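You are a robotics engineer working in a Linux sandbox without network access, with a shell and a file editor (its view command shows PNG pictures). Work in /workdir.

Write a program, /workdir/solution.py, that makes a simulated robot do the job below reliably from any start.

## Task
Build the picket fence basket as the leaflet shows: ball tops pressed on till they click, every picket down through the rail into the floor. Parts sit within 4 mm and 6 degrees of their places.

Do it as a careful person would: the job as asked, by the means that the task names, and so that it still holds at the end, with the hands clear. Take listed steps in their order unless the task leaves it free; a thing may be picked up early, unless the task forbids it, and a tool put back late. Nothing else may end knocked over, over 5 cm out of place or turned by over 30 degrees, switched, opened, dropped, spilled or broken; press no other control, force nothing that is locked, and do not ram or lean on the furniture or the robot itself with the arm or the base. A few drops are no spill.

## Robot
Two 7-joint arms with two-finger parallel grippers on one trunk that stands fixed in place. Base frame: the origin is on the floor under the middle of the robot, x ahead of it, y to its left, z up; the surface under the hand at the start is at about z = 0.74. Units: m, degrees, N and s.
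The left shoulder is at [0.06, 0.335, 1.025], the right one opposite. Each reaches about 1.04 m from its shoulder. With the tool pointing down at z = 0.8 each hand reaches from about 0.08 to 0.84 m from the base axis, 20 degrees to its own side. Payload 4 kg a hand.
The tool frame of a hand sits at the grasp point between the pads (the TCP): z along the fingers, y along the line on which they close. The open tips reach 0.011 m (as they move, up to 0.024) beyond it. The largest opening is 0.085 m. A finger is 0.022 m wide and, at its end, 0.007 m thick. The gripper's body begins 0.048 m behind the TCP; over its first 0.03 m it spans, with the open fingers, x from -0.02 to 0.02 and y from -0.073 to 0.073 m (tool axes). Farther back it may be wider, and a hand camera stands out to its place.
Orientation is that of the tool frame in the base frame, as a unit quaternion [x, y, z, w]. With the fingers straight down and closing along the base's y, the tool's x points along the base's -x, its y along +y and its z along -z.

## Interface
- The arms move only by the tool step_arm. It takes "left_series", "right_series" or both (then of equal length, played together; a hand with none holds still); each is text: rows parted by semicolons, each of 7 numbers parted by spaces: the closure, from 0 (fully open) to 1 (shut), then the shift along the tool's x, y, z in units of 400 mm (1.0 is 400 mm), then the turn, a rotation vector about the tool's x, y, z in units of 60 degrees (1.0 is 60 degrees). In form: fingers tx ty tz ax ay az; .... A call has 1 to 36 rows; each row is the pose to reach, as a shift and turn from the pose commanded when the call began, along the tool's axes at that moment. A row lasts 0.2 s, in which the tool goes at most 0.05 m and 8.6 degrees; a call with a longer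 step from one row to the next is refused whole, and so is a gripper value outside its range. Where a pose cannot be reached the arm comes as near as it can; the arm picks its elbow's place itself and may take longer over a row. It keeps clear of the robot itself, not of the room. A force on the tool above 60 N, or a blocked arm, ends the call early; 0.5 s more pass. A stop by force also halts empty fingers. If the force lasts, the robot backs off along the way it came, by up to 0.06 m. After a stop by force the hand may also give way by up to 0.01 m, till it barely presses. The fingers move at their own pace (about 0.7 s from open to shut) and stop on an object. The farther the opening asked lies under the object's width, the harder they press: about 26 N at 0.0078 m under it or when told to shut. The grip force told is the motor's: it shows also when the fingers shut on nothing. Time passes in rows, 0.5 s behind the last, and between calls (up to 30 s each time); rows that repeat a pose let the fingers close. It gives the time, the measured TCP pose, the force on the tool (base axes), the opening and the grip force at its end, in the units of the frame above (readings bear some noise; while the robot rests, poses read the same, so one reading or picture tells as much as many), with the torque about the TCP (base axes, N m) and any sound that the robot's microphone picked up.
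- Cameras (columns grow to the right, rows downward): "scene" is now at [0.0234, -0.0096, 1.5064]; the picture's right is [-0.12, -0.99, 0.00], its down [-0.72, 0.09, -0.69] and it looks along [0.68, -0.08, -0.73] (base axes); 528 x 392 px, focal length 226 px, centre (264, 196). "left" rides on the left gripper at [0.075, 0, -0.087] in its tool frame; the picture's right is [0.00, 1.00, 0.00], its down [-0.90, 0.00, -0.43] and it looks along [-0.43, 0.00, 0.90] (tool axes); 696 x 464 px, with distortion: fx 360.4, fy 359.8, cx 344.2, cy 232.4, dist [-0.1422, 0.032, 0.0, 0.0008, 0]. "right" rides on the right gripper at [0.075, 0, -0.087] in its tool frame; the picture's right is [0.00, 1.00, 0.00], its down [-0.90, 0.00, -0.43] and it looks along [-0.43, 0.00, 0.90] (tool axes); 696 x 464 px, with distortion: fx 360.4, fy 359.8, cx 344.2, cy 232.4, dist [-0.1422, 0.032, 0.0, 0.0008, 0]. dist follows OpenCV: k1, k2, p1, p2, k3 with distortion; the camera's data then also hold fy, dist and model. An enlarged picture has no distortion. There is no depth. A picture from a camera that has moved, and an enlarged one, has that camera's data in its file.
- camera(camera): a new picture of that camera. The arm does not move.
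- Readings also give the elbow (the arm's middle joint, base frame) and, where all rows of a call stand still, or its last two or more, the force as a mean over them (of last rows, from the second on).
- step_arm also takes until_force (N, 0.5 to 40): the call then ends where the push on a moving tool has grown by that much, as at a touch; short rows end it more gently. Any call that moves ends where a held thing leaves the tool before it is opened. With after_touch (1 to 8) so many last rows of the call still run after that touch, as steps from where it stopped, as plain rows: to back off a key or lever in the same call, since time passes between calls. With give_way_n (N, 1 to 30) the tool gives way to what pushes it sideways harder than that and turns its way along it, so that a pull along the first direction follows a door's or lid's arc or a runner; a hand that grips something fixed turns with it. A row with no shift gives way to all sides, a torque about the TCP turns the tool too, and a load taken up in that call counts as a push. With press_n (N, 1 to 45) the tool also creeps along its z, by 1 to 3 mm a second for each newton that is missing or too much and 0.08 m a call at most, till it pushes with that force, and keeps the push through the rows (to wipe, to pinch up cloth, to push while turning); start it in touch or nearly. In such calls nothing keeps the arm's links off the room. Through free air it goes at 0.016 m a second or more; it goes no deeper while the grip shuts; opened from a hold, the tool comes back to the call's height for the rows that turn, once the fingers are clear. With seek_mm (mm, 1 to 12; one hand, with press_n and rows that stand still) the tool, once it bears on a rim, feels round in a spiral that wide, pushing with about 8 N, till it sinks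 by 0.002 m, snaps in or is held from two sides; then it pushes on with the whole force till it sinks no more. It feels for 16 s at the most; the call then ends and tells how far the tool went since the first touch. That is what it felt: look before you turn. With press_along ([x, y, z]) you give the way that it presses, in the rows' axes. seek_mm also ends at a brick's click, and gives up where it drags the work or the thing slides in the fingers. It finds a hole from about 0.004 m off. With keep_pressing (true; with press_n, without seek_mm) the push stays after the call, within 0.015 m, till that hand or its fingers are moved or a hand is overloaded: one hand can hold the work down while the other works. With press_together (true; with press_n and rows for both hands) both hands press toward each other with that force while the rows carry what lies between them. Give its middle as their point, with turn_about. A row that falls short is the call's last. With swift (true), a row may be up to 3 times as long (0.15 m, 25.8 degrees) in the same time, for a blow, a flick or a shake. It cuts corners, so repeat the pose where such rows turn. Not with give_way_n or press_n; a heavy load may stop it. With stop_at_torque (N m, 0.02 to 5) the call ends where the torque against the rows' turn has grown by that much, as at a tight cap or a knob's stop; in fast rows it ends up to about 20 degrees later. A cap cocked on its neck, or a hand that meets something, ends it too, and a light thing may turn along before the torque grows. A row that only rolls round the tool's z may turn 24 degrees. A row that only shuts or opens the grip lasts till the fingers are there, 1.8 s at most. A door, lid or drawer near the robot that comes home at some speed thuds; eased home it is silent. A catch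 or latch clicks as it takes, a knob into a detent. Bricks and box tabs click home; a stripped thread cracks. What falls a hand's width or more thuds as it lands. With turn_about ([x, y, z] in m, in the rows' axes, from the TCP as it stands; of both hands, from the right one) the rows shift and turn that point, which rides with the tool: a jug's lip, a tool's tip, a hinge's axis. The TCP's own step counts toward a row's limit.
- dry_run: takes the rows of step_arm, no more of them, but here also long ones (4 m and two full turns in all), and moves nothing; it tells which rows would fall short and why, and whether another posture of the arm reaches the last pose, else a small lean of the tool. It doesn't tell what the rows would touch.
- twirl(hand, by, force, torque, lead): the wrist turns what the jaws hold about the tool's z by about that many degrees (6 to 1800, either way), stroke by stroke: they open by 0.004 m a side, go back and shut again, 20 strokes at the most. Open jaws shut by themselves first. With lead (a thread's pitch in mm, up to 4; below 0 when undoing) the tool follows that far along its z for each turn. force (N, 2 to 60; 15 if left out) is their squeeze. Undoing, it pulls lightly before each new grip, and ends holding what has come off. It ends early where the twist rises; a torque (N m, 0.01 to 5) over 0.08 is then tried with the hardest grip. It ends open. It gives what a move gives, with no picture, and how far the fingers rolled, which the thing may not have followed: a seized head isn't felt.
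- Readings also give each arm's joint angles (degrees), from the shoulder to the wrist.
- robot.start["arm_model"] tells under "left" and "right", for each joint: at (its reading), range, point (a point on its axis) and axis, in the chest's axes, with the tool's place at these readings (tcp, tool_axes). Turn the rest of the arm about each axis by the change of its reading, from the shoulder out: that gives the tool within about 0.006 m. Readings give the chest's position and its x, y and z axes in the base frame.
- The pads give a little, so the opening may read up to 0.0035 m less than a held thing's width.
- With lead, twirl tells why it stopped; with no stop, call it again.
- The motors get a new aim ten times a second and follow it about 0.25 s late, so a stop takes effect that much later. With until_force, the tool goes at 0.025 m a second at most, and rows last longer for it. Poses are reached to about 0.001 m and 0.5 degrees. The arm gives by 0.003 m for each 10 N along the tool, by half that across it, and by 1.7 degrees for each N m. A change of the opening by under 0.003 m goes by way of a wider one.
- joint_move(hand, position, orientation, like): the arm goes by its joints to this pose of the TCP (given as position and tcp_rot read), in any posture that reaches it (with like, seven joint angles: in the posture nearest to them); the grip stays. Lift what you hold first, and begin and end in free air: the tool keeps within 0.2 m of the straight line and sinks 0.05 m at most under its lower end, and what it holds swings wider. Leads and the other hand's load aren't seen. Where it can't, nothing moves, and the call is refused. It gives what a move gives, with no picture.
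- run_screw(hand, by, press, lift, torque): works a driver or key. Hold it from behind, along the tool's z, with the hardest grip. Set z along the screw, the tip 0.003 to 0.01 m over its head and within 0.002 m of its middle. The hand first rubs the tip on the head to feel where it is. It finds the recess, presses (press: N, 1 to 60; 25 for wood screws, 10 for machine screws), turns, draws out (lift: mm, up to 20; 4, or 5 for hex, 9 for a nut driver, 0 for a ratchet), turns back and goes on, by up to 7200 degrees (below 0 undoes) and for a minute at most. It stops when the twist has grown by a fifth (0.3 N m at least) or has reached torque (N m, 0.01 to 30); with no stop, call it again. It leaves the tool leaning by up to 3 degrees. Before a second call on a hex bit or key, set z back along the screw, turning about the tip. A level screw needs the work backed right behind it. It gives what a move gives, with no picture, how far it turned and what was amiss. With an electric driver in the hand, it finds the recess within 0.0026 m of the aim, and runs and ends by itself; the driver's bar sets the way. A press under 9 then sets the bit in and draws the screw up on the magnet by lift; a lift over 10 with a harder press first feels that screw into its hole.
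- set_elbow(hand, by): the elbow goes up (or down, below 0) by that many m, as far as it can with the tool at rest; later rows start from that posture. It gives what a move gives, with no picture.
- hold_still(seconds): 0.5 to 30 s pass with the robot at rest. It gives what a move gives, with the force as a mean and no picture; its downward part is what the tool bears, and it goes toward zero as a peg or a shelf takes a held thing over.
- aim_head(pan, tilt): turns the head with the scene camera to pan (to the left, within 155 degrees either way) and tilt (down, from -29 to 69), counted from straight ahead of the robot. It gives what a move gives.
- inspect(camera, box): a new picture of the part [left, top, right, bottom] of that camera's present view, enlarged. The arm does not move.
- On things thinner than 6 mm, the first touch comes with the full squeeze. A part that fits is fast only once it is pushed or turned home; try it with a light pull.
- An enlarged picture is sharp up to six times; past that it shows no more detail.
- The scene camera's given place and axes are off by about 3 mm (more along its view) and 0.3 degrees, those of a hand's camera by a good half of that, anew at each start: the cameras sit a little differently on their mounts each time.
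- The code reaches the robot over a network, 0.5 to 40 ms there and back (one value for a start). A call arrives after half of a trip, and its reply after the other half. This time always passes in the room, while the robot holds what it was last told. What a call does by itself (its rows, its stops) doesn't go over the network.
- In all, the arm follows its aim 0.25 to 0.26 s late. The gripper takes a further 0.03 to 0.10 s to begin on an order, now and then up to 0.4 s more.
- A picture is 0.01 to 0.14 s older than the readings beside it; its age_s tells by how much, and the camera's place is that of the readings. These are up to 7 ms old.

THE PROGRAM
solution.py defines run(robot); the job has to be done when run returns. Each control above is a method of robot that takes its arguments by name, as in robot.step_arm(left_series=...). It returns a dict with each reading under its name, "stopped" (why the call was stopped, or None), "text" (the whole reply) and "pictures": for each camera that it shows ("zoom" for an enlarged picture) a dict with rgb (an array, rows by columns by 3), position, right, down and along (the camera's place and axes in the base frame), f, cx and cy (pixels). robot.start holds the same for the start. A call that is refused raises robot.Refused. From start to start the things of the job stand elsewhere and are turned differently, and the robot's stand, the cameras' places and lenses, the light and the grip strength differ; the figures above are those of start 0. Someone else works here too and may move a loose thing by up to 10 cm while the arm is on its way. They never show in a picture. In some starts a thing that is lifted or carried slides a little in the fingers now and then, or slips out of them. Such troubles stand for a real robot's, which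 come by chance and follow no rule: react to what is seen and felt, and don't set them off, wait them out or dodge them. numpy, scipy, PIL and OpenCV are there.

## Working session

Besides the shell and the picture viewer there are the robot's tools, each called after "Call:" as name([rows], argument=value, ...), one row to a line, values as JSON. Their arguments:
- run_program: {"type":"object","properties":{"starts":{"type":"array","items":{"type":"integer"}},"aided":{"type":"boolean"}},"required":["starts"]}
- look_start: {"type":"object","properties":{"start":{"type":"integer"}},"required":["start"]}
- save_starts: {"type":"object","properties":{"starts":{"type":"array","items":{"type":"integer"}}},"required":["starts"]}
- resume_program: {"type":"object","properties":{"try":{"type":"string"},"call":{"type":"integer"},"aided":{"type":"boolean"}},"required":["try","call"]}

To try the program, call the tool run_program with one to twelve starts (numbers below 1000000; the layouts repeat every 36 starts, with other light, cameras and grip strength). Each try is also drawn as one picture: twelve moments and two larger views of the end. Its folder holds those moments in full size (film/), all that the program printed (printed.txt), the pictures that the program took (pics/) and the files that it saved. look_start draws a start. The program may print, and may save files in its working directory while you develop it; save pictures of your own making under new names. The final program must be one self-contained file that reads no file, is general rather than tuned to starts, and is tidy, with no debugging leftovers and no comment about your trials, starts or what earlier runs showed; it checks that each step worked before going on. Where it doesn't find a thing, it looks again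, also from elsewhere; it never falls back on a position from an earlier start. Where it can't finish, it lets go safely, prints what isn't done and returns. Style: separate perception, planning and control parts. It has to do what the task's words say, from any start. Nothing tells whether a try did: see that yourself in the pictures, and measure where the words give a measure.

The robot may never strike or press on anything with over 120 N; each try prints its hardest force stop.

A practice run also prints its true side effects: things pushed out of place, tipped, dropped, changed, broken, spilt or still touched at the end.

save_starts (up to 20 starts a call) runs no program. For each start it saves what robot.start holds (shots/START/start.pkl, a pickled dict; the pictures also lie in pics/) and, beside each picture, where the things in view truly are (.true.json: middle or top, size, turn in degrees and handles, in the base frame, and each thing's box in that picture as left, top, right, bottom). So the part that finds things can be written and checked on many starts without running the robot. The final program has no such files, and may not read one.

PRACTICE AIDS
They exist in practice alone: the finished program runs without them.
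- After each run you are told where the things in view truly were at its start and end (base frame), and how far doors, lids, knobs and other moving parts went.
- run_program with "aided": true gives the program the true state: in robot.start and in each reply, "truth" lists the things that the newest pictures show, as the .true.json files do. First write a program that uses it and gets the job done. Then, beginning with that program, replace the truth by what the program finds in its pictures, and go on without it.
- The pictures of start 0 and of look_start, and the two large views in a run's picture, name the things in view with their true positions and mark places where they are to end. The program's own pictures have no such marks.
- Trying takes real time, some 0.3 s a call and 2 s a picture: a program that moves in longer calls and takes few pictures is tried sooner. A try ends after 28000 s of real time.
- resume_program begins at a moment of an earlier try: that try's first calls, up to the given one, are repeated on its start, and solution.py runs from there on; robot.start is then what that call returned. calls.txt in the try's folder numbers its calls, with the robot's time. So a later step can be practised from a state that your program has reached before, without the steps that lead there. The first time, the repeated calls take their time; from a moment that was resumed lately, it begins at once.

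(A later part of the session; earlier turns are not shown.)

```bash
# ----------------------------------------------------------------------------------------------

class Scout:
    """Takes the cameras to where they see the things, and keeps the bench's record up to date."""

    def __init__(self, robot, bench, mover):
        self.robot, self.bench, self.mover = robot, bench, mover
        self.head = Camera(robot, "scene")

    def survey(self):
        bench = self.bench
        tray = find_kit(self.head.last)
        for hand in self.mover.hands.values():
            hand.arm.bench = shift(0.5, 0.1, 0.77) if tray is None else tray
            hand.go(raised(hand.aim, max(1.05 - origin(hand.aim)[2], 0)))
            hand.swing_to(hand.arm.rest, hand.arm.joints(hand.arm.rest))
        view, bench.kit = self.find_tray()
        for arm in self.mover.arms:
            arm.bench = bench.kit
        self.head.gain = colour_gain(view, bench.kit)
        bench.leaflet = find_leaflet(view, bench.kit)
        bench.parts = [Part(HEART, bench.pose_of(place)) for place in holders(PICKET) + holders(POST)]
        self.calibrate()
        self.mover.park()
        bench.leaflet = find_leaflet(self.head.picture(), bench.kit)
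        sockets = np.array([bench.pose_of(place) for place in holders(PICKET)])
        colours = picket_colours([self.head.zoom(origin(sockets) + 0.1 * EZ, 0.05)], sockets)
        bench.parts = (
            [Part(place.shape, bench.pose_of(place), place=place) for place in holders(POST) + holders(RAIL)]
            + [Part(HEART if colour == "red" else PICKET, bench.pose_of(place), colour, place=place)
               for place, colour in zip(holders(PICKET), colours)]
            + [Part(BALL, sockets[4], state="lost") for _ in HOLES])

    def find_tray(self):
        for pan, tilt in ((0, 55), (20, 50), (-20, 50), (0, 40), (0, 66)):
            self.robot.aim_head(pan=pan, tilt=tilt)
            view = self.head.picture()
            kit = find_kit(view)
            if kit is not None:
                return view, kit
        raise Setback("the kit's tray is nowhere to be seen")

    def calibrate(self):
        bench = self.bench
        views = {"scene": [self.head.zoom(carry(bench.kit, [(x, y, 0) for x, y in HOLES]), 0.03)]}
        for side, hand in self.mover.hands.items():
            views[side] = []
            for yaw in (180, 110, 40):
                self.mover.look(hand, origin(bench.kit), 0.29,
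                                [(SIDES[side] * (yaw + off), abs(off) / 10) for off in range(-30, 31, 15)], 0.05)
                view = hand.camera.picture()
                if not views[side]:
                    bench.kit, _ = fit_outline([view], bench.kit, floor_outline, [0.02, 0.02, 0, 0, 0, 3],
                                               (0.016, 0.008, 0.004, 0.002))
                    hand.camera.gain = colour_gain(view, bench.kit)
                views[side].append(view)
        bench.kit, seats, used = calibrate(views, bench.kit)
        for camera in (self.head, *(hand.camera for hand in self.mover.hands.values())):
            camera.seat = seats[camera.name]
        log("kit", mm(origin(bench.kit)), yaw_of(bench.kit), used)

    def screened(self, view, *without):
        """The view with what the known things and the arms hide in it."""
        clouds = [carry(part.pose, shape_points(part.shape, 0.004)) for part in self.bench.standing(*without)]
        clouds += [carry(hand.pose, hand_points(round(hand.width, 3))) for hand in self.mover.hands.values()]
        return view.screened_by(np.concatenate(clouds))

    def overviews(self):
        self.mover.park()
        return [self.head.zoom(carry(self.bench.kit, [(x, y + dy, 0) for x in (-0.3, 0.25) for dy in (-0.3, 0.3)]), 0)
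                for y in (-0.25, 0.25)]

    def top_views(self, near):
        """Views down on the parts of the bench that the head sees badly, from the nearest on."""
        kit = self.bench.kit
        targets = carry(kit, [(x, y, MAT_Z) for x, y in (
            (-0.005, -0.25), (-0.095, -0.25), (0.09, -0.25), (-0.08, 0.26), (0.12, 0), (0, 0), (0.08, 0.3), (-0.15, 0),
            (0, 0.14), (0, -0.13))])
        yaws = [(yaw_of(kit) + yaw, 0 if yaw % 180 == 90 else 3) for yaw in range(0, 360, 45)]
        for target in sorted(targets, key=lambda target: np.linalg.norm(target - near)):
            hand = self.mover.nearest_hand(target)
            self.mover.look(hand, target, 0.35, yaws, 0)
            yield [hand.camera.picture()]

    def find_balls(self):
        bench = self.bench
        balls = [part for part in bench.parts if part.shape is BALL]
        lost = [ball for ball in balls if ball.state == "lost"]
        for views in itertools.chain([self.overviews()], self.top_views(lost[0].middle)):
            known = [origin(ball.pose) for ball in balls if ball not in lost]
            spots = [spot for view in views for spot in spot_balls(view, bench.kit, bench.leaflet, known)]
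            for place, share in sorted(spots, key=lambda spot: (spot[1] < 0.5, -spot[0][1])):
                if all(np.linalg.norm(other - place) > 0.028 for other in known):
                    pose = self.examine_ball(place)
                    log("spot", mm(place), share, None if pose is None else (mm(carry(inverse(bench.kit), origin(pose))), tilt_of(pose)))
                    if pose is not None and all(np.linalg.norm(other - origin(pose)) > 0.015 for other in known):
                        lost.pop().put(pose)
                        known.append(origin(pose))
                    if not lost:
                        return
        raise Setback("a ball top is nowhere to be seen")

    def examine_ball(self, place):
        hand = self.mover.nearest_hand(place)
        self.mover.look(hand, place, 0.28)
        views = [hand.camera.zoom(place, 0.035)]
        pose = measure_ball(views, place)
        if pose is None:
            return None
        self.mover.travel(hand, shift(0.06 * np.sign(hand.arm.shoulder[1] - place[1]) * axis(self.bench.kit, 1)) @ hand.aim)
        views.append(hand.camera.zoom(origin(pose), 0.035))
        pose = measure_ball(views, origin(pose))
        return None if pose is None else measure_ball(views, origin(self.bench.resting(pose)), height_known=True)

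    def refresh(self):
        """Measures the parts whose poses are unsure and searches for the lost ones."""
        for part in self.bench.parts:
            if part.state == "unsure" and part.shape is BALL:
                pose = self.examine_ball(origin(part.pose))
                part.lose(part.pose) if pose is None else part.put(pose)
        for part in self.bench.parts:
            if part.state == "lost":
                self.find_balls() if part.shape is BALL else self.find_part(part)

    def find_part(self, part):
        raise RuntimeError("lost")

    def confirm(self, hand, part):
        """Looks at a part from the hand that is about to take it. Gives how far it is off its known place."""
        if part.shape is BALL:
            seen = measure_ball([hand.camera.zoom(origin(part.pose), 0.035)], origin(part.pose), height_known=True)
        elif part.shape is RAIL:
            seen, share = fit_outline([self.screened(hand.camera.picture(), part)], part.pose, rail_outline,
                                      [0.01, 0.01, 0, 0, 0, 2], (0.006, 0.003, 0.0015))
            log("rail share", share)
            seen = seen if share > 0.35 else None
        else:
            return 0 * EZ
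        log("again", part, None if seen is None else (mm(origin(seen) - origin(part.pose)), tilt_of(seen)))
        if seen is None or np.linalg.norm(origin(seen) - origin(part.pose)) > 0.004:
            part.put(part.pose, "unsure")
            raise Setback(f"the {part} is no longer where it was")
        return origin(seen) - origin(part.pose)


E
cat > src/70_job.py <<'E'
def pecks(reach):
    """Sideways offsets at which to try a hole, in rings up to this reach."""
    for ring, radius in enumerate(np.arange(0.001, reach + 1e-6, 0.001)):
        yield 0 * EZ
        count = 4 + 2 * ring
        yield from (radius * axis(turn(360 * (i // 2 / count + i % 2 / 2) * EZ), 0) for i in range(count))


class Fitter:
    """Takes parts up, feels them into their holes and sets them down."""

    def __init__(self, bench, mover, scout):
        self.bench, self.mover, self.scout = bench, mover, scout

    def pick(self, part, stance):
        hand, grasp = self.mover.hands[stance.side], stance.grasp
        hand.opening = grasp.opening
        self.mover.travel(hand, raised(shift(stance.way_out) @ stance.tool, 0.04))
        tool = shift(self.scout.confirm(hand, part) / 2) @ stance.tool
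        door = shift(stance.way_out) @ tool
        for stop in [raised(door, 0.012)] + [door] * bool(stance.way_out.any()) + [tool]:
            if not hand.feel(stop, 0.005 if gap(hand.aim, stop)[0] > 0.02 else 0.003):
                break
        if gap(hand.pose, tool)[0] > 0.003:
            hand.feel(raised(door, max(origin(hand.aim)[2] - origin(door)[2], 0) + 0.001))
            raise Setback(f"the hand met something on its way to the {part}")
        hand.set_opening(0)
        if not -0.003 < hand.width - grasp.width < 0.0025:
            hand.set_opening(grasp.opening)
            hand.feel(door)
            part.put(part.pose, "unsure")
            raise Setback(f"the fingers missed the {part}")
        hand.part, hand.grasp, hand.hold = part, grasp, inverse(grasp.tool)
        hand.hold[[0, 2], 3] += origin(inverse(hand.pose) @ tool)[[0, 2]]
        if stance.way_out.any():
            hand.rise(0.002)
            hand.feel(raised(door, 0.001))
        hand.rise(0.03)
        return hand

    def height_over(self, hand, pose):
        return origin(hand.pose @ hand.hold)[2] - origin(pose)[2]

    def insert(self, hand, pose, mouths):
        """Lowers the held part through its holes to this pose. Gives how far short of it the hand stopped."""
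        self.mover.travel(hand, raised(pose, mouths[0] + 0.03) @ inverse(hand.hold))
        for reach in (0.001, 0.003):
            for offset in pecks(reach):
                short = self.lower(hand, pose @ shift(offset), mouths)
                log("PECK", mm(offset), "short", mm(short))
                if short < mouths[-1] - 0.0055:
                    return short
                hand.rise(0.005)
            self.gauge(hand, raised(pose, mouths[0]))
        raise Setback(f"the {hand.part} doesn't go in")

    def lower(self, hand, pose, mouths):
        height = origin(hand.aim @ hand.hold)[2] - origin(pose)[2]
        stops = [(mouth + above, step) for mouth in mouths for above, step in ((0.004, 0.005), (-0.007, 0.002))]
        stops[-1] = (-0.006, 0.002)
        for level, step in [(height, 0.004)] * bool(gap(hand.aim @ hand.hold, raised(pose, height))[0] > 0.0005) + [
                stop for stop in stops if stop[0] < height - 0.002]:
            if not hand.feel(raised(pose, level) @ inverse(hand.hold), step, 6) and level < height:
                break
        return self.height_over(hand, pose)

    def gauge(self, hand, entry):
        """Touches the rim beside a hole with the held part, to learn how far it has slid in the fingers."""
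        beside = entry @ shift(0.007, 0, 0)
        for pose in (raised(entry, 0.028), raised(beside, 0.028)):
            hand.go(pose @ inverse(hand.hold), 0.012)
        if not hand.feel(raised(beside, -0.008) @ inverse(hand.hold), 0.002, 3):
            slide = self.height_over(hand, beside)
            log("GAUGE", mm(slide))
            hand.hold = inverse(hand.pose) @ raised(hand.pose @ hand.hold, -slide)
        hand.rise(0.008)

    def set_down(self, hand, pose):
        tool = pose @ inverse(hand.hold)
        self.mover.travel(hand, raised(tool, 0.03))
        if hand.feel(raised(tool, 0.012), 0.004, 4):
            hand.feel(raised(tool, -0.010), 0.002, 4)

    def release(self, hand, pose, state, place=None):
        hand.check_hold()
        part, hand.part = hand.part, None
        part.put(pose, state, place)
        hand.set_opening(hand.grasp.opening)
        hand.rise(0.04)

    def press(self, hand, part, force):
        """Presses a part home with the shut fingertips. Gives how far its top then stands too high."""
        top = carry(part.pose, part.shape.top * EZ)
        tool = pressing_pose(hand.arm, self.bench.relief(part), hand.aim, top)
        if tool is None:
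            raise Setback(f"no fingertip reaches the top of the {part}")
        self.mover.travel(hand, raised(tool, 0.03))
        hand.set_opening(0)
        hand.feel(raised(tool, 0.004), 0.003, force)
        hand.feel(raised(tool, -0.014), 0.002, force)
        proud = origin(hand.pose)[2] - origin(tool)[2]
        log("PRESS", part, mm(proud))
        hand.rise(0.02)
        return proud

    def move(self, part, transfer, place):
        """Takes a part to a place and makes sure that it sits there."""
        hand, pose = self.pick(part, transfer.pick), transfer.put.pose
        if not place.mouths:
            self.set_down(hand, pose)
            upright = tilt_of(pose) < 5 and tilt_of(part.pose) < 5
            self.release(hand, pose, "known" if upright else "unsure")
            return
        snaps = hand.snaps
        short = self.insert(hand, pose, place.mouths)
        if part.shape is BALL and hand.snaps == snaps:
            hand.feel(raised(hand.aim, -0.012), 0.002, 16)
        log("PUT", part, mm(short), mm(self.height_over(hand, pose)), hand.snaps - snaps)
        self.release(hand, pose, "known", place)
        if part.shape is RAIL:
            return
        if hand.snaps == snaps if part.shape is BALL else short > 0.003:
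            if abs(self.press(hand, part, 30 if part.shape is BALL else 6)) > 0.003:
                part.put(pose, "unsure")
                raise Setback(f"the {part} is not home")

    def push(self, ball, stroke, picket, pick):
        """Borrows a picket to push a ball top out of a gap that is too narrow for the hand."""
        socket = picket.place
        hand = self.pick(picket, pick)
        start = stroke.start @ inverse(hand.hold)
        self.mover.travel(hand, raised(start, 0.03))
        if hand.feel(raised(start, 0.022), 0.005, 3):
            hand.feel(raised(start, -0.008), 0.002, 3)
        slide = self.height_over(hand, stroke.start) + 0.002
        log("pusher slide", mm(slide))
        if slide < 0.024:
            hand.hold = hand.hold @ shift(0, 0, -slide) if slide > 0.003 else hand.hold
            hand.rise(0.003)
            hand.feel(stroke.end @ inverse(hand.hold), 0.005, 3)
            ball.put(shift(stroke.push + (origin(hand.aim @ hand.hold) - origin(stroke.end)) * (1, 1, 0)) @ ball.pose)
            hand.go(shift(-0.008 * unit(stroke.push)) @ hand.aim, 0.005)
        ball.state = "unsure"
        self.insert(hand, pick.pose, socket.mouths)
        self.release(hand, pick.pose, "known", socket)


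class Job:
    """Works through the leaflet. After each setback it looks again and carries on from what it sees."""

    EASY, HANDY = 16, 5

    def __init__(self, robot):
        self.robot, self.bench, self.places = robot, Bench(), leaflet_places()
        self.mover = Mover(robot, self.bench)
        self.scout = Scout(robot, self.bench, self.mover)
        self.fitter = Fitter(self.bench, self.mover, self.scout)

    def open_places(self):
        return [place for place in self.places if all(part.place is not place for part in self.bench.parts)]

    def plan(self, part, places, pose=None):
        """The best transfer of a part to one of these places, with that place."""
        pose = part.pose if pose is None else pose
        relief, arms = self.bench.relief(part), self.mover.arms
        by_basket = np.all(np.abs(carry(inverse(self.bench.kit) @ pose, part.shape.middle)[:2]) < (0.16, 0.18))
        stray = part.place is None and pose is part.pose and (part.shape is not BALL or by_basket)
        picks = stances(arms, relief, part.shape, pose, ways_out(relief, part.shape, pose) if stray else (0 * EZ,))
        side_costs, options = self.mover.side_costs(origin(pose)), []
        for place in places:
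            grasps = [grasp for grasp in grasps_for(part.shape)
                      if (grasp.fitting or not place.step) and any((side, grasp) in picks for side in SIDES)]
            puts = stances(arms, relief, part.shape, self.bench.pose_of(place), grasps=grasps)
            options.append((best_transfer(picks, puts, side_costs), place))
        return min(options, key=lambda option: option[0].cost, default=(Transfer(np.inf), None))

    def plan_push(self, ball):
        bench, arms = self.bench, self.mover.arms
        picks = {picket: stances(arms, bench.relief(picket), PICKET, picket.pose)
                 for picket in bench.standing() if picket.shape is PICKET and picket.place and not picket.fitted}
        options = [(stroke.cost + pick.cost + abs(pick.roll - roll) / 120, stroke, picket, pick)
                   for stroke in strokes(arms, bench.relief(ball), ball.pose)[:30]
                   for roll in [self.mover.hands[stroke.side].arm.joints(stroke.start @ stroke.grasp.tool)[6]]
                   for picket in picks for pick in picks[picket].get((stroke.side, stroke.grasp), ())]
        return min(options, key=lambda option: option[0], default=(np.inf,))

    def rearrange(self, part):
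        """Brings a part that can't be fitted from where it is a step nearer to that."""
        bench = self.bench
        stands = bench.free(holders(part.shape), part)
        transfer, place = self.plan(part, stands)
        if transfer.cost > self.EASY and tilt_of(part.pose) > 20:
            goals = stands + [place for place in self.open_places() if place.shape is POST is part.shape]
            useful = [bed for bed in bench.free(beds(part.shape), part)
                      if self.plan(part, goals, bench.pose_of(bed))[0].cost < min(transfer.cost, 2 * self.EASY) - 5]
            detour, bed = self.plan(part, useful)
            if detour.cost + 5 < transfer.cost:
                transfer, place = detour, bed
        log("rearrange", part, mm(carry(inverse(bench.kit), part.middle)), "%.1f" % transfer.cost, place)
        if transfer.cost > self.EASY and part.shape is BALL:
            cost, *push = self.plan_push(part)
            log("stroke", cost)
            if cost + 8 < transfer.cost:
                return self.fitter.push(part, *push)
        if transfer.pick is None:
            raise Setback(f"no hand can get at the {part}")
        self.fitter.move(part, transfer, place)

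    def is_awkward(self, ball):
        """Whether a ball top is in the way, or would be hard to get at once the basket's frame stands."""
        bench = self.bench
        frame = [(place.shape, bench.pose_of(place)) for place in self.places if place.step < 5]
        others = [(part.shape, part.pose) for part in bench.standing(ball) if part.shape not in (POST, RAIL)]
        found = stances(self.mover.arms, Relief(bench.kit, bench.leaflet, frame + others), BALL, ball.pose,
                        grasps=[grasp for grasp in grasps_for(BALL) if grasp.fitting])
        cost = min((stance.cost for stance in itertools.chain(*found.values())), default=np.inf)
        by_rail = any(np.linalg.norm(carry(inverse(rail.pose), origin(ball.pose)) + RAIL_HALF[0] * EX) < 0.06
                      for rail in bench.loose(RAIL))
        log("gather", mm(carry(inverse(bench.kit), origin(ball.pose))), cost, by_rail)
        return cost > self.HANDY or by_rail or tilt_of(ball.pose) > 20

    def advance(self):
        """Does the one thing that is due next."""
        self.scout.refresh()
        place = self.open_places()[0]
        for ball in self.bench.loose(BALL) if place.step < 4 else ():
            if not ball.vetted:
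                ball.vetted = True
                if self.is_awkward(ball):
                    return self.rearrange(ball)
        log("=====", place)
        options = [(self.plan(part, [place])[0], part) for part in self.bench.loose(place.shape, place.colour)]
        transfer, part = min(options, key=lambda option: option[0].cost)
        log("choose", part, mm(origin(part.pose)), "%.1f" % transfer.cost)
        if transfer.cost > self.EASY and not (part.place and transfer.pick):
            return self.rearrange(part)
        self.fitter.move(part, transfer, place)

    def build(self):
        self.scout.survey()
        setbacks = 0
        while self.open_places() and setbacks < 8:
            try:
                self.advance()
            except Setback as setback:
                print(setback)
                setbacks += 1
                for hand in self.mover.hands.values():
                    if hand.part:
                        raise
        self.mover.park()
        self.scout.head.zoom(carry(self.bench.kit, [(x, y, 0.05) for x, y in HOLES]), 0.07)


def run(robot):
    Job(robot).build()
E
python - <<'E'
p='/workdir/src/40_find.py'; s=open(p).read()
s=s.replace('''def spot_balls(view, kit, leaflet):
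    """Rough places of gold things as large as a ball top, each with the share of a ball that shows."""''','''def spot_balls(view, kit, leaflet, known):
    """Rough places of ball tops other than the known ones, each with the share of a ball that shows."""''')
s=s.replace('''        rays, way = view.rays(patch), unit(place - view.eye)
''','''        if np.all(np.abs(carry(inverse(kit), place)[:2]) < FLOOR_HALF):
            place = view.on_level(patch.mean(0), origin(kit)[2] + BALL_RADIUS)
        rays, way = view.rays(patch), unit(place - view.eye)
        if any(np.linalg.norm(np.cross(way, other - view.eye)) < BALL_RADIUS for other in known):
            continue
''')
open(p,'w').write(s)
p='/workdir/dev/debug.py'; s=open(p).read()
s=s.replace("JOB.hands","JOB.mover.hands").replace("""'e', mm(r[side + '_position'] - origin(JOB.mover.hands[side].aim)) if name == 'step_arm' else '', ""","")
s=s.replace("'F', r[side + '_ft_force'],","'F', r[side + '_ft_force'], 'T', r[side + '_ft_torque'],")
s=s.replace("l[:150] for l","l.replace('the force on the tool changed by as much as was asked; the commanded pose now lies on the row\\'s line, as far along as the tool got','TOUCH')[:150] for l")
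s=s.replace("    log('PRINT', *a); _b.print(*a)","    log('PRINT', *a)")
s=s.replace('''        if CHEAT and 0.002 < np.linalg.norm(d) < 0.04:
            log('SLIDE', s.name, mm(d), t['tilt']); hand.hold = shift(d * (1, 0, 1)) @ hand.hold
CHEAT = False
''','''        if 0.005 < np.linalg.norm(d) < 0.03: log('SLIDE', s.name, mm(d), mm(t['centre'] - c), t['tilt'])
''')
open(p,'w').write(s)
E
cat > dev/dropper.py <<'E'
# ---- deliberate drops, to get pictures of fallen parts ----
_rng = np.random.default_rng(int(_t.time() * 1e3) % 2**31)
DROP = dict(row=None, odds={})
_travel, _step = Mover.travel, Hand.follow
def _travel2(self, hand, pose):
    DROP['arm'] = bool(hand.part) and self.busy is hand and _rng.random() < DROP['odds'].get(hand.part.shape, 0) and not getattr(hand.part, 'dropped', 0)
    try: _travel(self, hand, pose)
    finally: DROP['arm'] = False
Mover.travel = _travel2
_get = _Spy.__getattr__
def _get2(s, name):
    f = _get(s, name)
    if name != 'step_arm': return f
    def call(**kw):
        key = [k for k in kw if k.endswith('series')][0]; rows = kw[key].split('; ')
        if not DROP.get('arm') or len(rows) < 6: return f(**kw)
        DROP['arm'] = False; hand = JOB.mover.hands[key.split('_')[0]]; hand.part.dropped = 1
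        k = min(int(_rng.uniform(-0.05, 1.05) * len(rows)), len(rows) - 3); k = max(k, 0); c = '%.5f' % (1 - (hand.width + 0.004) / FULL_OPENING)
        log('DROPPING', hand.part, k, len(rows))
        kw[key] = '; '.join(rows[:k] + [c + r[r.index(' '):] for r in rows[k:]])
        f(**kw)
        r = f(**{key: '1 0 0 0 0 0 0'}); r['stopped'] = 'dropped'
        return r
    return call
_Spy.__getattr__ = _get2
def state(part):
    b = JOB.bench
    return dict(kit=b.kit, leaflet=b.leaflet, shape=part.shape.name, colour=part.colour, part=part.pose, truth=SPY.truth,
                hands={s: (h.pose, h.width, h.joints) for s, h in JOB.mover.hands.items()},
                parts=[(p.shape.name, p.pose, p.colour, p.fitted) for p in b.standing(part)],
                cams={c.name: (c.seat, c.gain, c.offset) for c in [JOB.scout.head] + [h.camera for h in JOB.mover.hands.values()]})
E
cat > dev/collect.py <<'E'
def _find_part(self, part):
    shots = []
    def note(name): shots.append((SPY.n, name, state(part)))
    hand = self.mover.busy
    hand.set_opening(FULL_OPENING); hand.rise(0.05); hand.camera.picture(); note(hand.side)
    self.mover.park()
    for y in (-0.25, 0.25):
        self.head.zoom(carry(self.bench.kit, [(x, y + dy, 0) for x in (-0.3, 0.25) for dy in (-0.3, 0.3)]), 0); note('scene')
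    self.head.zoom(carry(self.bench.kit, [(x, y + (-0.1 if part.shape.thickness < 0.01 and part.shape is not POST else 0.1), 0) for x in (-0.22, 0.2) for y in (-0.25, 0.25)]), 0); note('scene')
    others = [p.middle for p in self.bench.standing()] + GONE
    cands = [t for t in SPY.truth if part.shape.name.split()[-1] in t['name']]
    t = max(cands, key=lambda t: min(np.linalg.norm(t['centre'] - o) for o in others))
    c = np.array(t['centre']); GONE.append(c)
    log('FELL', part, mm(carry(inverse(self.bench.kit), c)), t['tilt'], t['yaw'], t['foot_top_z'])
    if c[2] > 0.7:
        hand = self.mover.nearest_hand(c)
        for d in ((0, 0, 0), (0.0, 0.09, 0), (-0.07, -0.04, 0)):
            try: self.mover.look(hand, c * (1, 1, 0) + (0, 0, 0.77) + d, 0.33)
            except Setback: continue
            hand.camera.picture(); note(hand.side)
            hand.camera.zoom(c, 0.085); note(hand.side)
    dump('fell', shots, t)
    self.bench.parts.remove(part)
    if t['foot_top_z'][1] > 0.80:
        self.bench.parts.append(Part(Shape('junk', (((0, 0.03), (t['foot_top_z'][1] - 0.76, 0.03)),)), shift(c[0], c[1], 0.76)))
    JOB.places.remove([p for p in JOB.open_places() if p.shape is part.shape and p.colour == part.colour][0])
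    if part.shape is RAIL or len(GONE) >= 5: JOB.places.clear(); raise Setback('enough')
GONE = []
Scout.find_part = _find_part
_run0 = _run
def _run(robot):
    kind = int(round(robot.start['left_position'][0] * 1e4)) % 3
    DROP['odds'] = [{POST: 0.7, RAIL: 1}, {PICKET: 0.45, HEART: 1, BALL: 0.3}, {PICKET: 0.45, HEART: 1, BALL: 0.3}][kind]
    _run0(robot)
E
sed -i 's/setbacks < 8/setbacks < 14/' src/70_job.py
cat > dev/t_plan.py <<'E'
exec(open('dev/lib.py').read())
log=print
B=pickle.load(open('dev/balls.pkl','rb'))
class R: start=pickle.load(open(f'shots/0/start.pkl','rb'))
def world(kit,leaflet=None):
    job=Job(R); b=job.bench; b.kit=kit; b.leaflet=leaflet
    for a in job.mover.arms: a.bench=kit
    cols=['pink','white','white','pink','pink','white','white','red','white','pink']
    b.parts=[Part(p.shape,b.pose_of(p),place=p) for p in holders(POST)+holders(RAIL)]+[Part(HEART if c=='red' else PICKET,b.pose_of(p),c,place=p) for p,c in zip(holders(PICKET),cols)]
    def move(part,T,place):
        print('   MOVE',part,'->',place,'tilt %.0f'%tilt_of(place.pose),T.pick.side,'%.1f+%.1f'%(T.pick.cost,T.put.cost),'lean %.0f %.0f'%(180-tilt_of(T.pick.tool),180-tilt_of(T.put.tool)),'way',mm(T.pick.way_out),'gcost',T.pick.grasp.cost)
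        part.put(T.put.pose,'known',place if place.mouths else None)
    def push(ball,stroke,picket,pick): print('   PUSH',mm(stroke.push),stroke.cost); ball.put(shift(stroke.push)@ball.pose)
    job.fitter.move=move; job.fitter.push=push
    return job
if __name__=='__main__':
  for s,p,heading in ((1,(-.111,-.1636),None),(4,(-.212,-.228),None),(11,(-.215,-.266),None),(3,(-.213,.229),None),(7,(-.126,.442),200),(7,(-.126,.442),100),(6,(-.063,-.435),270)):
    job=world(true_kit(s),B[s][0]); b=job.bench; t=time.time()
    c=carry(b.kit,(*p,0)); c[2]=b.relief().ground_at(c)+(.019 if heading is None else .012)
    ball=Part(BALL,shift(c)@(np.eye(4) if heading is None else turn(heading*EZ)@turn(81.6*EY))); b.parts.append(ball)
    print('==',s,p,heading)
    for i in range(4):
        if not job.is_awkward(ball): break
        try: job.rearrange(ball)
        except Setback as e: print(e); break
    print('%.1fs'%(time.time()-t))
E
python dev/t_plan.py
```

```text
== 1 (-0.111, -0.1636) None
gather [-111.  -163.6   -1. ] inf False
rearrange ball top [-111.  -163.6   -5. ] inf ball top at (-145, 0) mm from the floor's middle
stroke 8.404546980168318
   PUSH [ 0. 40.  0.] 7.933333333333334
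gather [-111.  -123.6   -1. ] 4.0 False
8.9s
== 4 (-0.212, -0.228) None
gather [-212. -228.  -13.] inf False
rearrange ball top [-212. -228.  -17.] 13.9 ball top at (-145, -85) mm from the floor's middle
   MOVE ball top -> ball top at (-145, -85) mm from the floor's middle tilt 0 right 7.4+5.4 lean 30 30 way [0. 0. 0.] gcost 4
gather [-145.  -85.   -1.] 0.09000000000000145 False
2.3s
== 11 (-0.215, -0.266) None
gather [-215. -266.  -13.] 10.805016448118305 False
rearrange ball top [-215. -266.  -17.] 14.1 ball top at (-145, -45) mm from the floor's middle
   MOVE ball top -> ball top at (-145, -45) mm from the floor's middle tilt 0 right 8.7+4.4 lean 15 15 way [0. 0. 0.] gcost 4
gather [-145.  -45.   -1.] 0.09000000000000029 False
2.5s
== 3 (-0.213, 0.229) None
gather [-213.  229.  -13.] 2.5900000000000003 False
0.6s
== 7 (-0.126, 0.442) 200
gather [-126.  442.  -20.] inf False
rearrange ball top [-122.3  443.4  -20.6] 2.1 ball top at (0, 250) mm from the floor's middle
   MOVE ball top -> ball top at (0, 250) mm from the floor's middle tilt 82 left 0.5+0.5 lean 0 0 way [0. 0. 0.] gcost 0.5
gather [  0. 250.  -8.] inf True
rearrange ball top [  4.  250.   -8.6] 15.4 ball top at (-145, 45) mm from the floor's middle
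   MOVE ball top -> ball top at (-145, 45) mm from the floor's middle tilt 0 left 5.3+8.3 lean 22 60 way [0. 0. 0.] gcost 2.5
gather [-145.   45.   -1.] 0.09000000000000029 False
6.3s
== 7 (-0.126, 0.442) 100
gather [-126.  442.  -20.] inf False
rearrange ball top [-125.3  438.1  -20.6] 2.8 ball top at (-135, 0) mm from the floor's middle
   MOVE ball top -> ball top at (-135, 0) mm from the floor's middle tilt 82 left 0.9+0.5 lean 0 0 way [0. 0. 0.] gcost 0.5
gather [-135.    0.   -8.] inf False
rearrange ball top [-135.    -4.    -8.6] 15.4 ball top at (-145, 85) mm from the floor's middle
   MOVE ball top -> ball top at (-145, 85) mm from the floor's middle tilt 0 right 5.1+8.4 lean 29 52 way [0. 0. 0.] gcost 2.5
gather [-145.   85.   -1.] 0.09000000000000029 False
7.0s
== 6 (-0.063, -0.435) 270
gather [ -63. -435.  -20.] inf False
rearrange ball top [ -63.  -431.   -20.6] 2.4 ball top at (-135, 0) mm from the floor's middle
   MOVE ball top -> ball top at (-135, 0) mm from the floor's middle tilt 82 right 0.5+0.5 lean 0 0 way [0. 0. 0.] gcost 0.5
gather [-135.    0.   -8.] inf False
rearrange ball top [-135.     4.    -8.6] 14.1 ball top at (-145, 0) mm from the floor's middle
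   MOVE ball top -> ball top at (-145, 0) mm from the floor's middle tilt 0 right 4.2+8.3 lean 22 60 way [0. 0. 0.] gcost 2.5
gather [-145.    0.   -1.] 0.09000000000000029 False
7.8s
```

```bash
cd /workdir && ls && wc -l src/*.py dev/*.py && cat dev/build.sh dev/sum.sh && cat src/10_head.py src/20_kit.py
```

```text
dev
pics
runs
shots
solution.py
src
src_v1
start0
   105 src/10_head.py
    83 src/20_kit.py
   297 src/30_view.py
   126 src/40_find.py
   292 src/50_plan.py
   229 src/55_grasp.py
   117 src/58_bench.py
   180 src/60_control.py
   147 src/65_scout.py
   256 src/70_job.py
    67 dev/base.py
     1 dev/cheat.py
    43 dev/cmap.py
    34 dev/collect.py
    61 dev/debug.py
    31 dev/dropper.py
    29 dev/lib.py
     9 dev/mont.py
    12 dev/ortho.py
    18 dev/p_noise.py
    49 dev/probe_lib.py
    51 dev/survey.py
    35 dev/t_held.py
    11 dev/t_held0.py
    20 dev/t_ik.py
    26 dev/t_plan.py
    29 dev/t_post.py
    12 dev/t_x.py
    11 dev/tile.py
    35 dev/u.py
  2416 total
#!/bin/bash
# usage: build.sh [extra files...]
cd /workdir; cat src/*.py "$@" > solution.py; python -c "import ast;ast.parse(open('solution.py').read())" && wc -l solution.py
#!/bin/bash
# short summary of runs: sum.sh 012
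for d in /workdir/runs/$1_start*; do echo "## $(basename $d)"; grep -h "${2:-PUT\|Error\|Setback\|REPOST\|leant\|REFUSED\|PRINT\|pushed\|stroke\|out of reach\|left the}" $d/log.txt | cut -c1-${3:-150}; done
"""Builds the picket fence basket in the leaflet's order: posts, rail, ball tops, pickets.

Parts of this file:
  kit and geometry   the shapes of the kit and small pose helpers
  perception         finds the tray and the parts in pictures
  planning           reach, collisions, grasps and paths
  control            moves the hands and takes the pictures
  job                the leaflet's steps, each with its check

Lengths are in metres and angles in degrees. A pose is a 4 x 4 matrix in the base frame.
"""
import itertools
from collections import defaultdict
from dataclasses import dataclass
from functools import cache, cached_property, partial

import cv2
import numpy as np
from scipy import ndimage
from scipy.optimize import least_squares
from scipy.spatial import ConvexHull, KDTree
from scipy.spatial.transform import Rotation


class Setback(Exception):
    """A step did not go as planned; the job may look again and retry it."""


# ----------------------------------------------------------------------------------------------
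# Geometry
# ----------------------------------------------------------------------------------------------

EX, EY, EZ = np.eye(3)


def unit(v):
    v = np.asarray(v, float)
    return v / np.maximum(np.linalg.norm(v, axis=-1, keepdims=True), 1e-12)


def shift(x, y=None, z=None):
    pose = np.eye(4)
    pose[:3, 3] = x if y is None else (x, y, z)
    return pose


def turn(rotation_vector):
    pose = np.eye(4)
    pose[:3, :3] = cv2.Rodrigues(np.radians(np.asarray(rotation_vector, float)))[0]
    return pose


def inverse(pose):
    return np.linalg.inv(pose)


def origin(pose):
    return pose[..., :3, 3]


def axis(pose, i):
    return pose[..., :3, i]


def carry(pose, points):
    """Points given in the frame of a pose, in the frame that the pose is given in."""
    return np.asarray(points, float) @ pose[:3, :3].T + pose[:3, 3]


def turn_of(pose):
    return Rotation.from_matrix(pose[:3, :3]).as_rotvec(degrees=True)


def yaw_of(pose):
    return np.degrees(np.arctan2(pose[1, 0], pose[0, 0]))


def tilt_of(pose):
    return np.degrees(np.arccos(np.clip(pose[2, 2], -1, 1)))


def gap(a, b):
    """Distance and angle between two poses."""
    return np.linalg.norm(origin(a) - origin(b)), np.linalg.norm(turn_of(inverse(a) @ b))


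def swing(a, b):
    """Rotation vector of the shortest turn from direction a to direction b."""
    normal = np.cross(a, b)
    return unit(normal) * np.degrees(np.arctan2(np.linalg.norm(normal), np.dot(a, b)))


def nudge(pose, step):
    """The pose shifted by step[:3] and turned by step[3:], both in its own axes."""
    return pose @ shift(step[:3]) @ turn(step[3:])


def raised(pose, height):
    return shift(0, 0, height) @ pose


def wrap(angle):
    return (angle + 180) % 360 - 180


# ----------------------------------------------------------------------------------------------
# The kit. Its frame lies in the middle of the basket floor's top face, x toward the back.
# A part's frame lies in the middle of its foot; that of a ball top in the middle of its ball.
# ----------------------------------------------------------------------------------------------

MAT_Z, TABLE_Z = -0.020, -0.032
TABLE_HEIGHT, BENCH_HALF = 0.740, 0.650
MAT_X, MAT_Y = (-0.200, 0.115), (-0.375, 0.375)
FLOOR_HALF, RAIL_HALF, RAIL_WINDOW = (0.078, 0.102), (0.076, 0.100), (0.052, 0.076)
RAIL_THICKNESS, RAIL_SEAT = 0.008, 0.082
HOLES = [(0.064, -0.088), (0.064, 0.088), (-0.064, -0.088), (-0.064, 0.088)]
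FLOOR_HOLE_RADIUS, RAIL_HOLE_RADIUS, SLOT_HALF = 0.0072, 0.0066, (0.0043, 0.0138)

POST_SEAT, PICKET_SEAT, BALL_SEAT = -0.015, -0.016, 0.109
BALL_RADIUS, COLLAR_RADIUS, BALL_LYING_TILT = 0.012, 0.0095, 81.6
LEAFLET_HALF, LEAFLET_HEIGHT, LEAFLET_LEAN = 0.210, 0.297, 30


@dataclass(frozen=True)
class Shape:
    """A part as convex pieces, each given by its half width at some heights. No thickness means round."""
    name: str
    pieces: tuple
    thickness: float = 0.0

    @property
    def profile(self):
        return sum(self.pieces, ())

    @property
    def foot(self):
        return self.profile[0][0]

    @property
    def top(self):
        return self.profile[-1][0]

    @property
    def middle(self):
        return (self.foot + self.top) / 2 * EZ

    def half_width(self, heights):
        return np.interp(heights, *np.transpose(self.profile), 0, 0)

    def contains(self, points):
        x, y, z = np.moveaxis(points, -1, 0)
        if self.thickness:
            return (np.abs(y) < self.half_width(z)) & (np.abs(x) < self.thickness / 2)
        return np.hypot(x, y) < self.half_width(z)


POST = Shape("post", (((0, 0.005), (0.001, 0.006), (0.015, 0.006)), ((0.015, 0.009), (0.097, 0.009)),
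                      ((0.097, 0.005), (0.114, 0.005), (0.116, 0.003))))
BALL = Shape("ball top", (((-0.019, COLLAR_RADIUS), (-0.007, COLLAR_RADIUS)),
                          ((-0.007, COLLAR_RADIUS), (-0.002, BALL_RADIUS), (0.002, BALL_RADIUS),
                           (0.008, 0.009), (0.011, 0.004))))
PICKET = Shape("picket", (((0, 0.012), (0.127, 0.012), (0.140, 0.0005)),), 0.005)
HEART = Shape("heart picket", (((0, 0.012), (0.128, 0.012), (0.133, 0.008)),
                               ((0.133, 0.008), (0.143, 0.019), (0.150, 0.024), (0.156, 0.0255),
                                (0.162, 0.023), (0.166, 0.018), (0.168, 0.012))), 0.0055)
RAIL = Shape("rail", (((0, RAIL_HALF[1]), (RAIL_THICKNESS, RAIL_HALF[1])),), 2 * RAIL_HALF[0])

# The leaflet's steps 5 and 6: colour, place and turn of each picket.
PICKET_PLACES = [
    ("white", 0.021, 0.088, 90), ("white", -0.021, 0.088, 90), ("white", 0.064, 0.0, 0),
    ("white", 0.021, -0.088, 90), ("white", -0.021, -0.088, 90),
    ("pink", 0.064, 0.043, 0), ("pink", 0.064, -0.043, 0),
    ("pink", -0.064, 0.043, 0), ("pink", -0.064, -0.043, 0), ("red", -0.064, 0.0, 0),
]

# The tray's own holders: their sockets, and their blocks as (x from, x to, y from, y to, top).
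POST_SOCKETS = [(-0.140, 0.169 + 0.054 * i, -0.017) for i in range(4)]
PICKET_SOCKETS = [(x, -0.170 - 0.055 * i, MAT_Z)
                  for x, count in ((-0.140, 3), (-0.050, 3), (0.040, 4)) for i in range(count)]
RAIL_REST = (0.020, 0.250, -0.006)
TRAY_BLOCKS = [
    (-0.078, 0.078, -0.102, 0.102, 0.0), (-0.155, -0.125, 0.146, 0.354, 0.004),
    (-0.153, -0.127, -0.303, -0.147, 0.003), (-0.063, -0.037, -0.303, -0.147, 0.003),
    (0.027, 0.053, -0.358, -0.147, 0.003),
    (-0.064, 0.104, 0.183, 0.191, -0.006), (-0.064, 0.104, 0.309, 0.317, -0.006),
]
```

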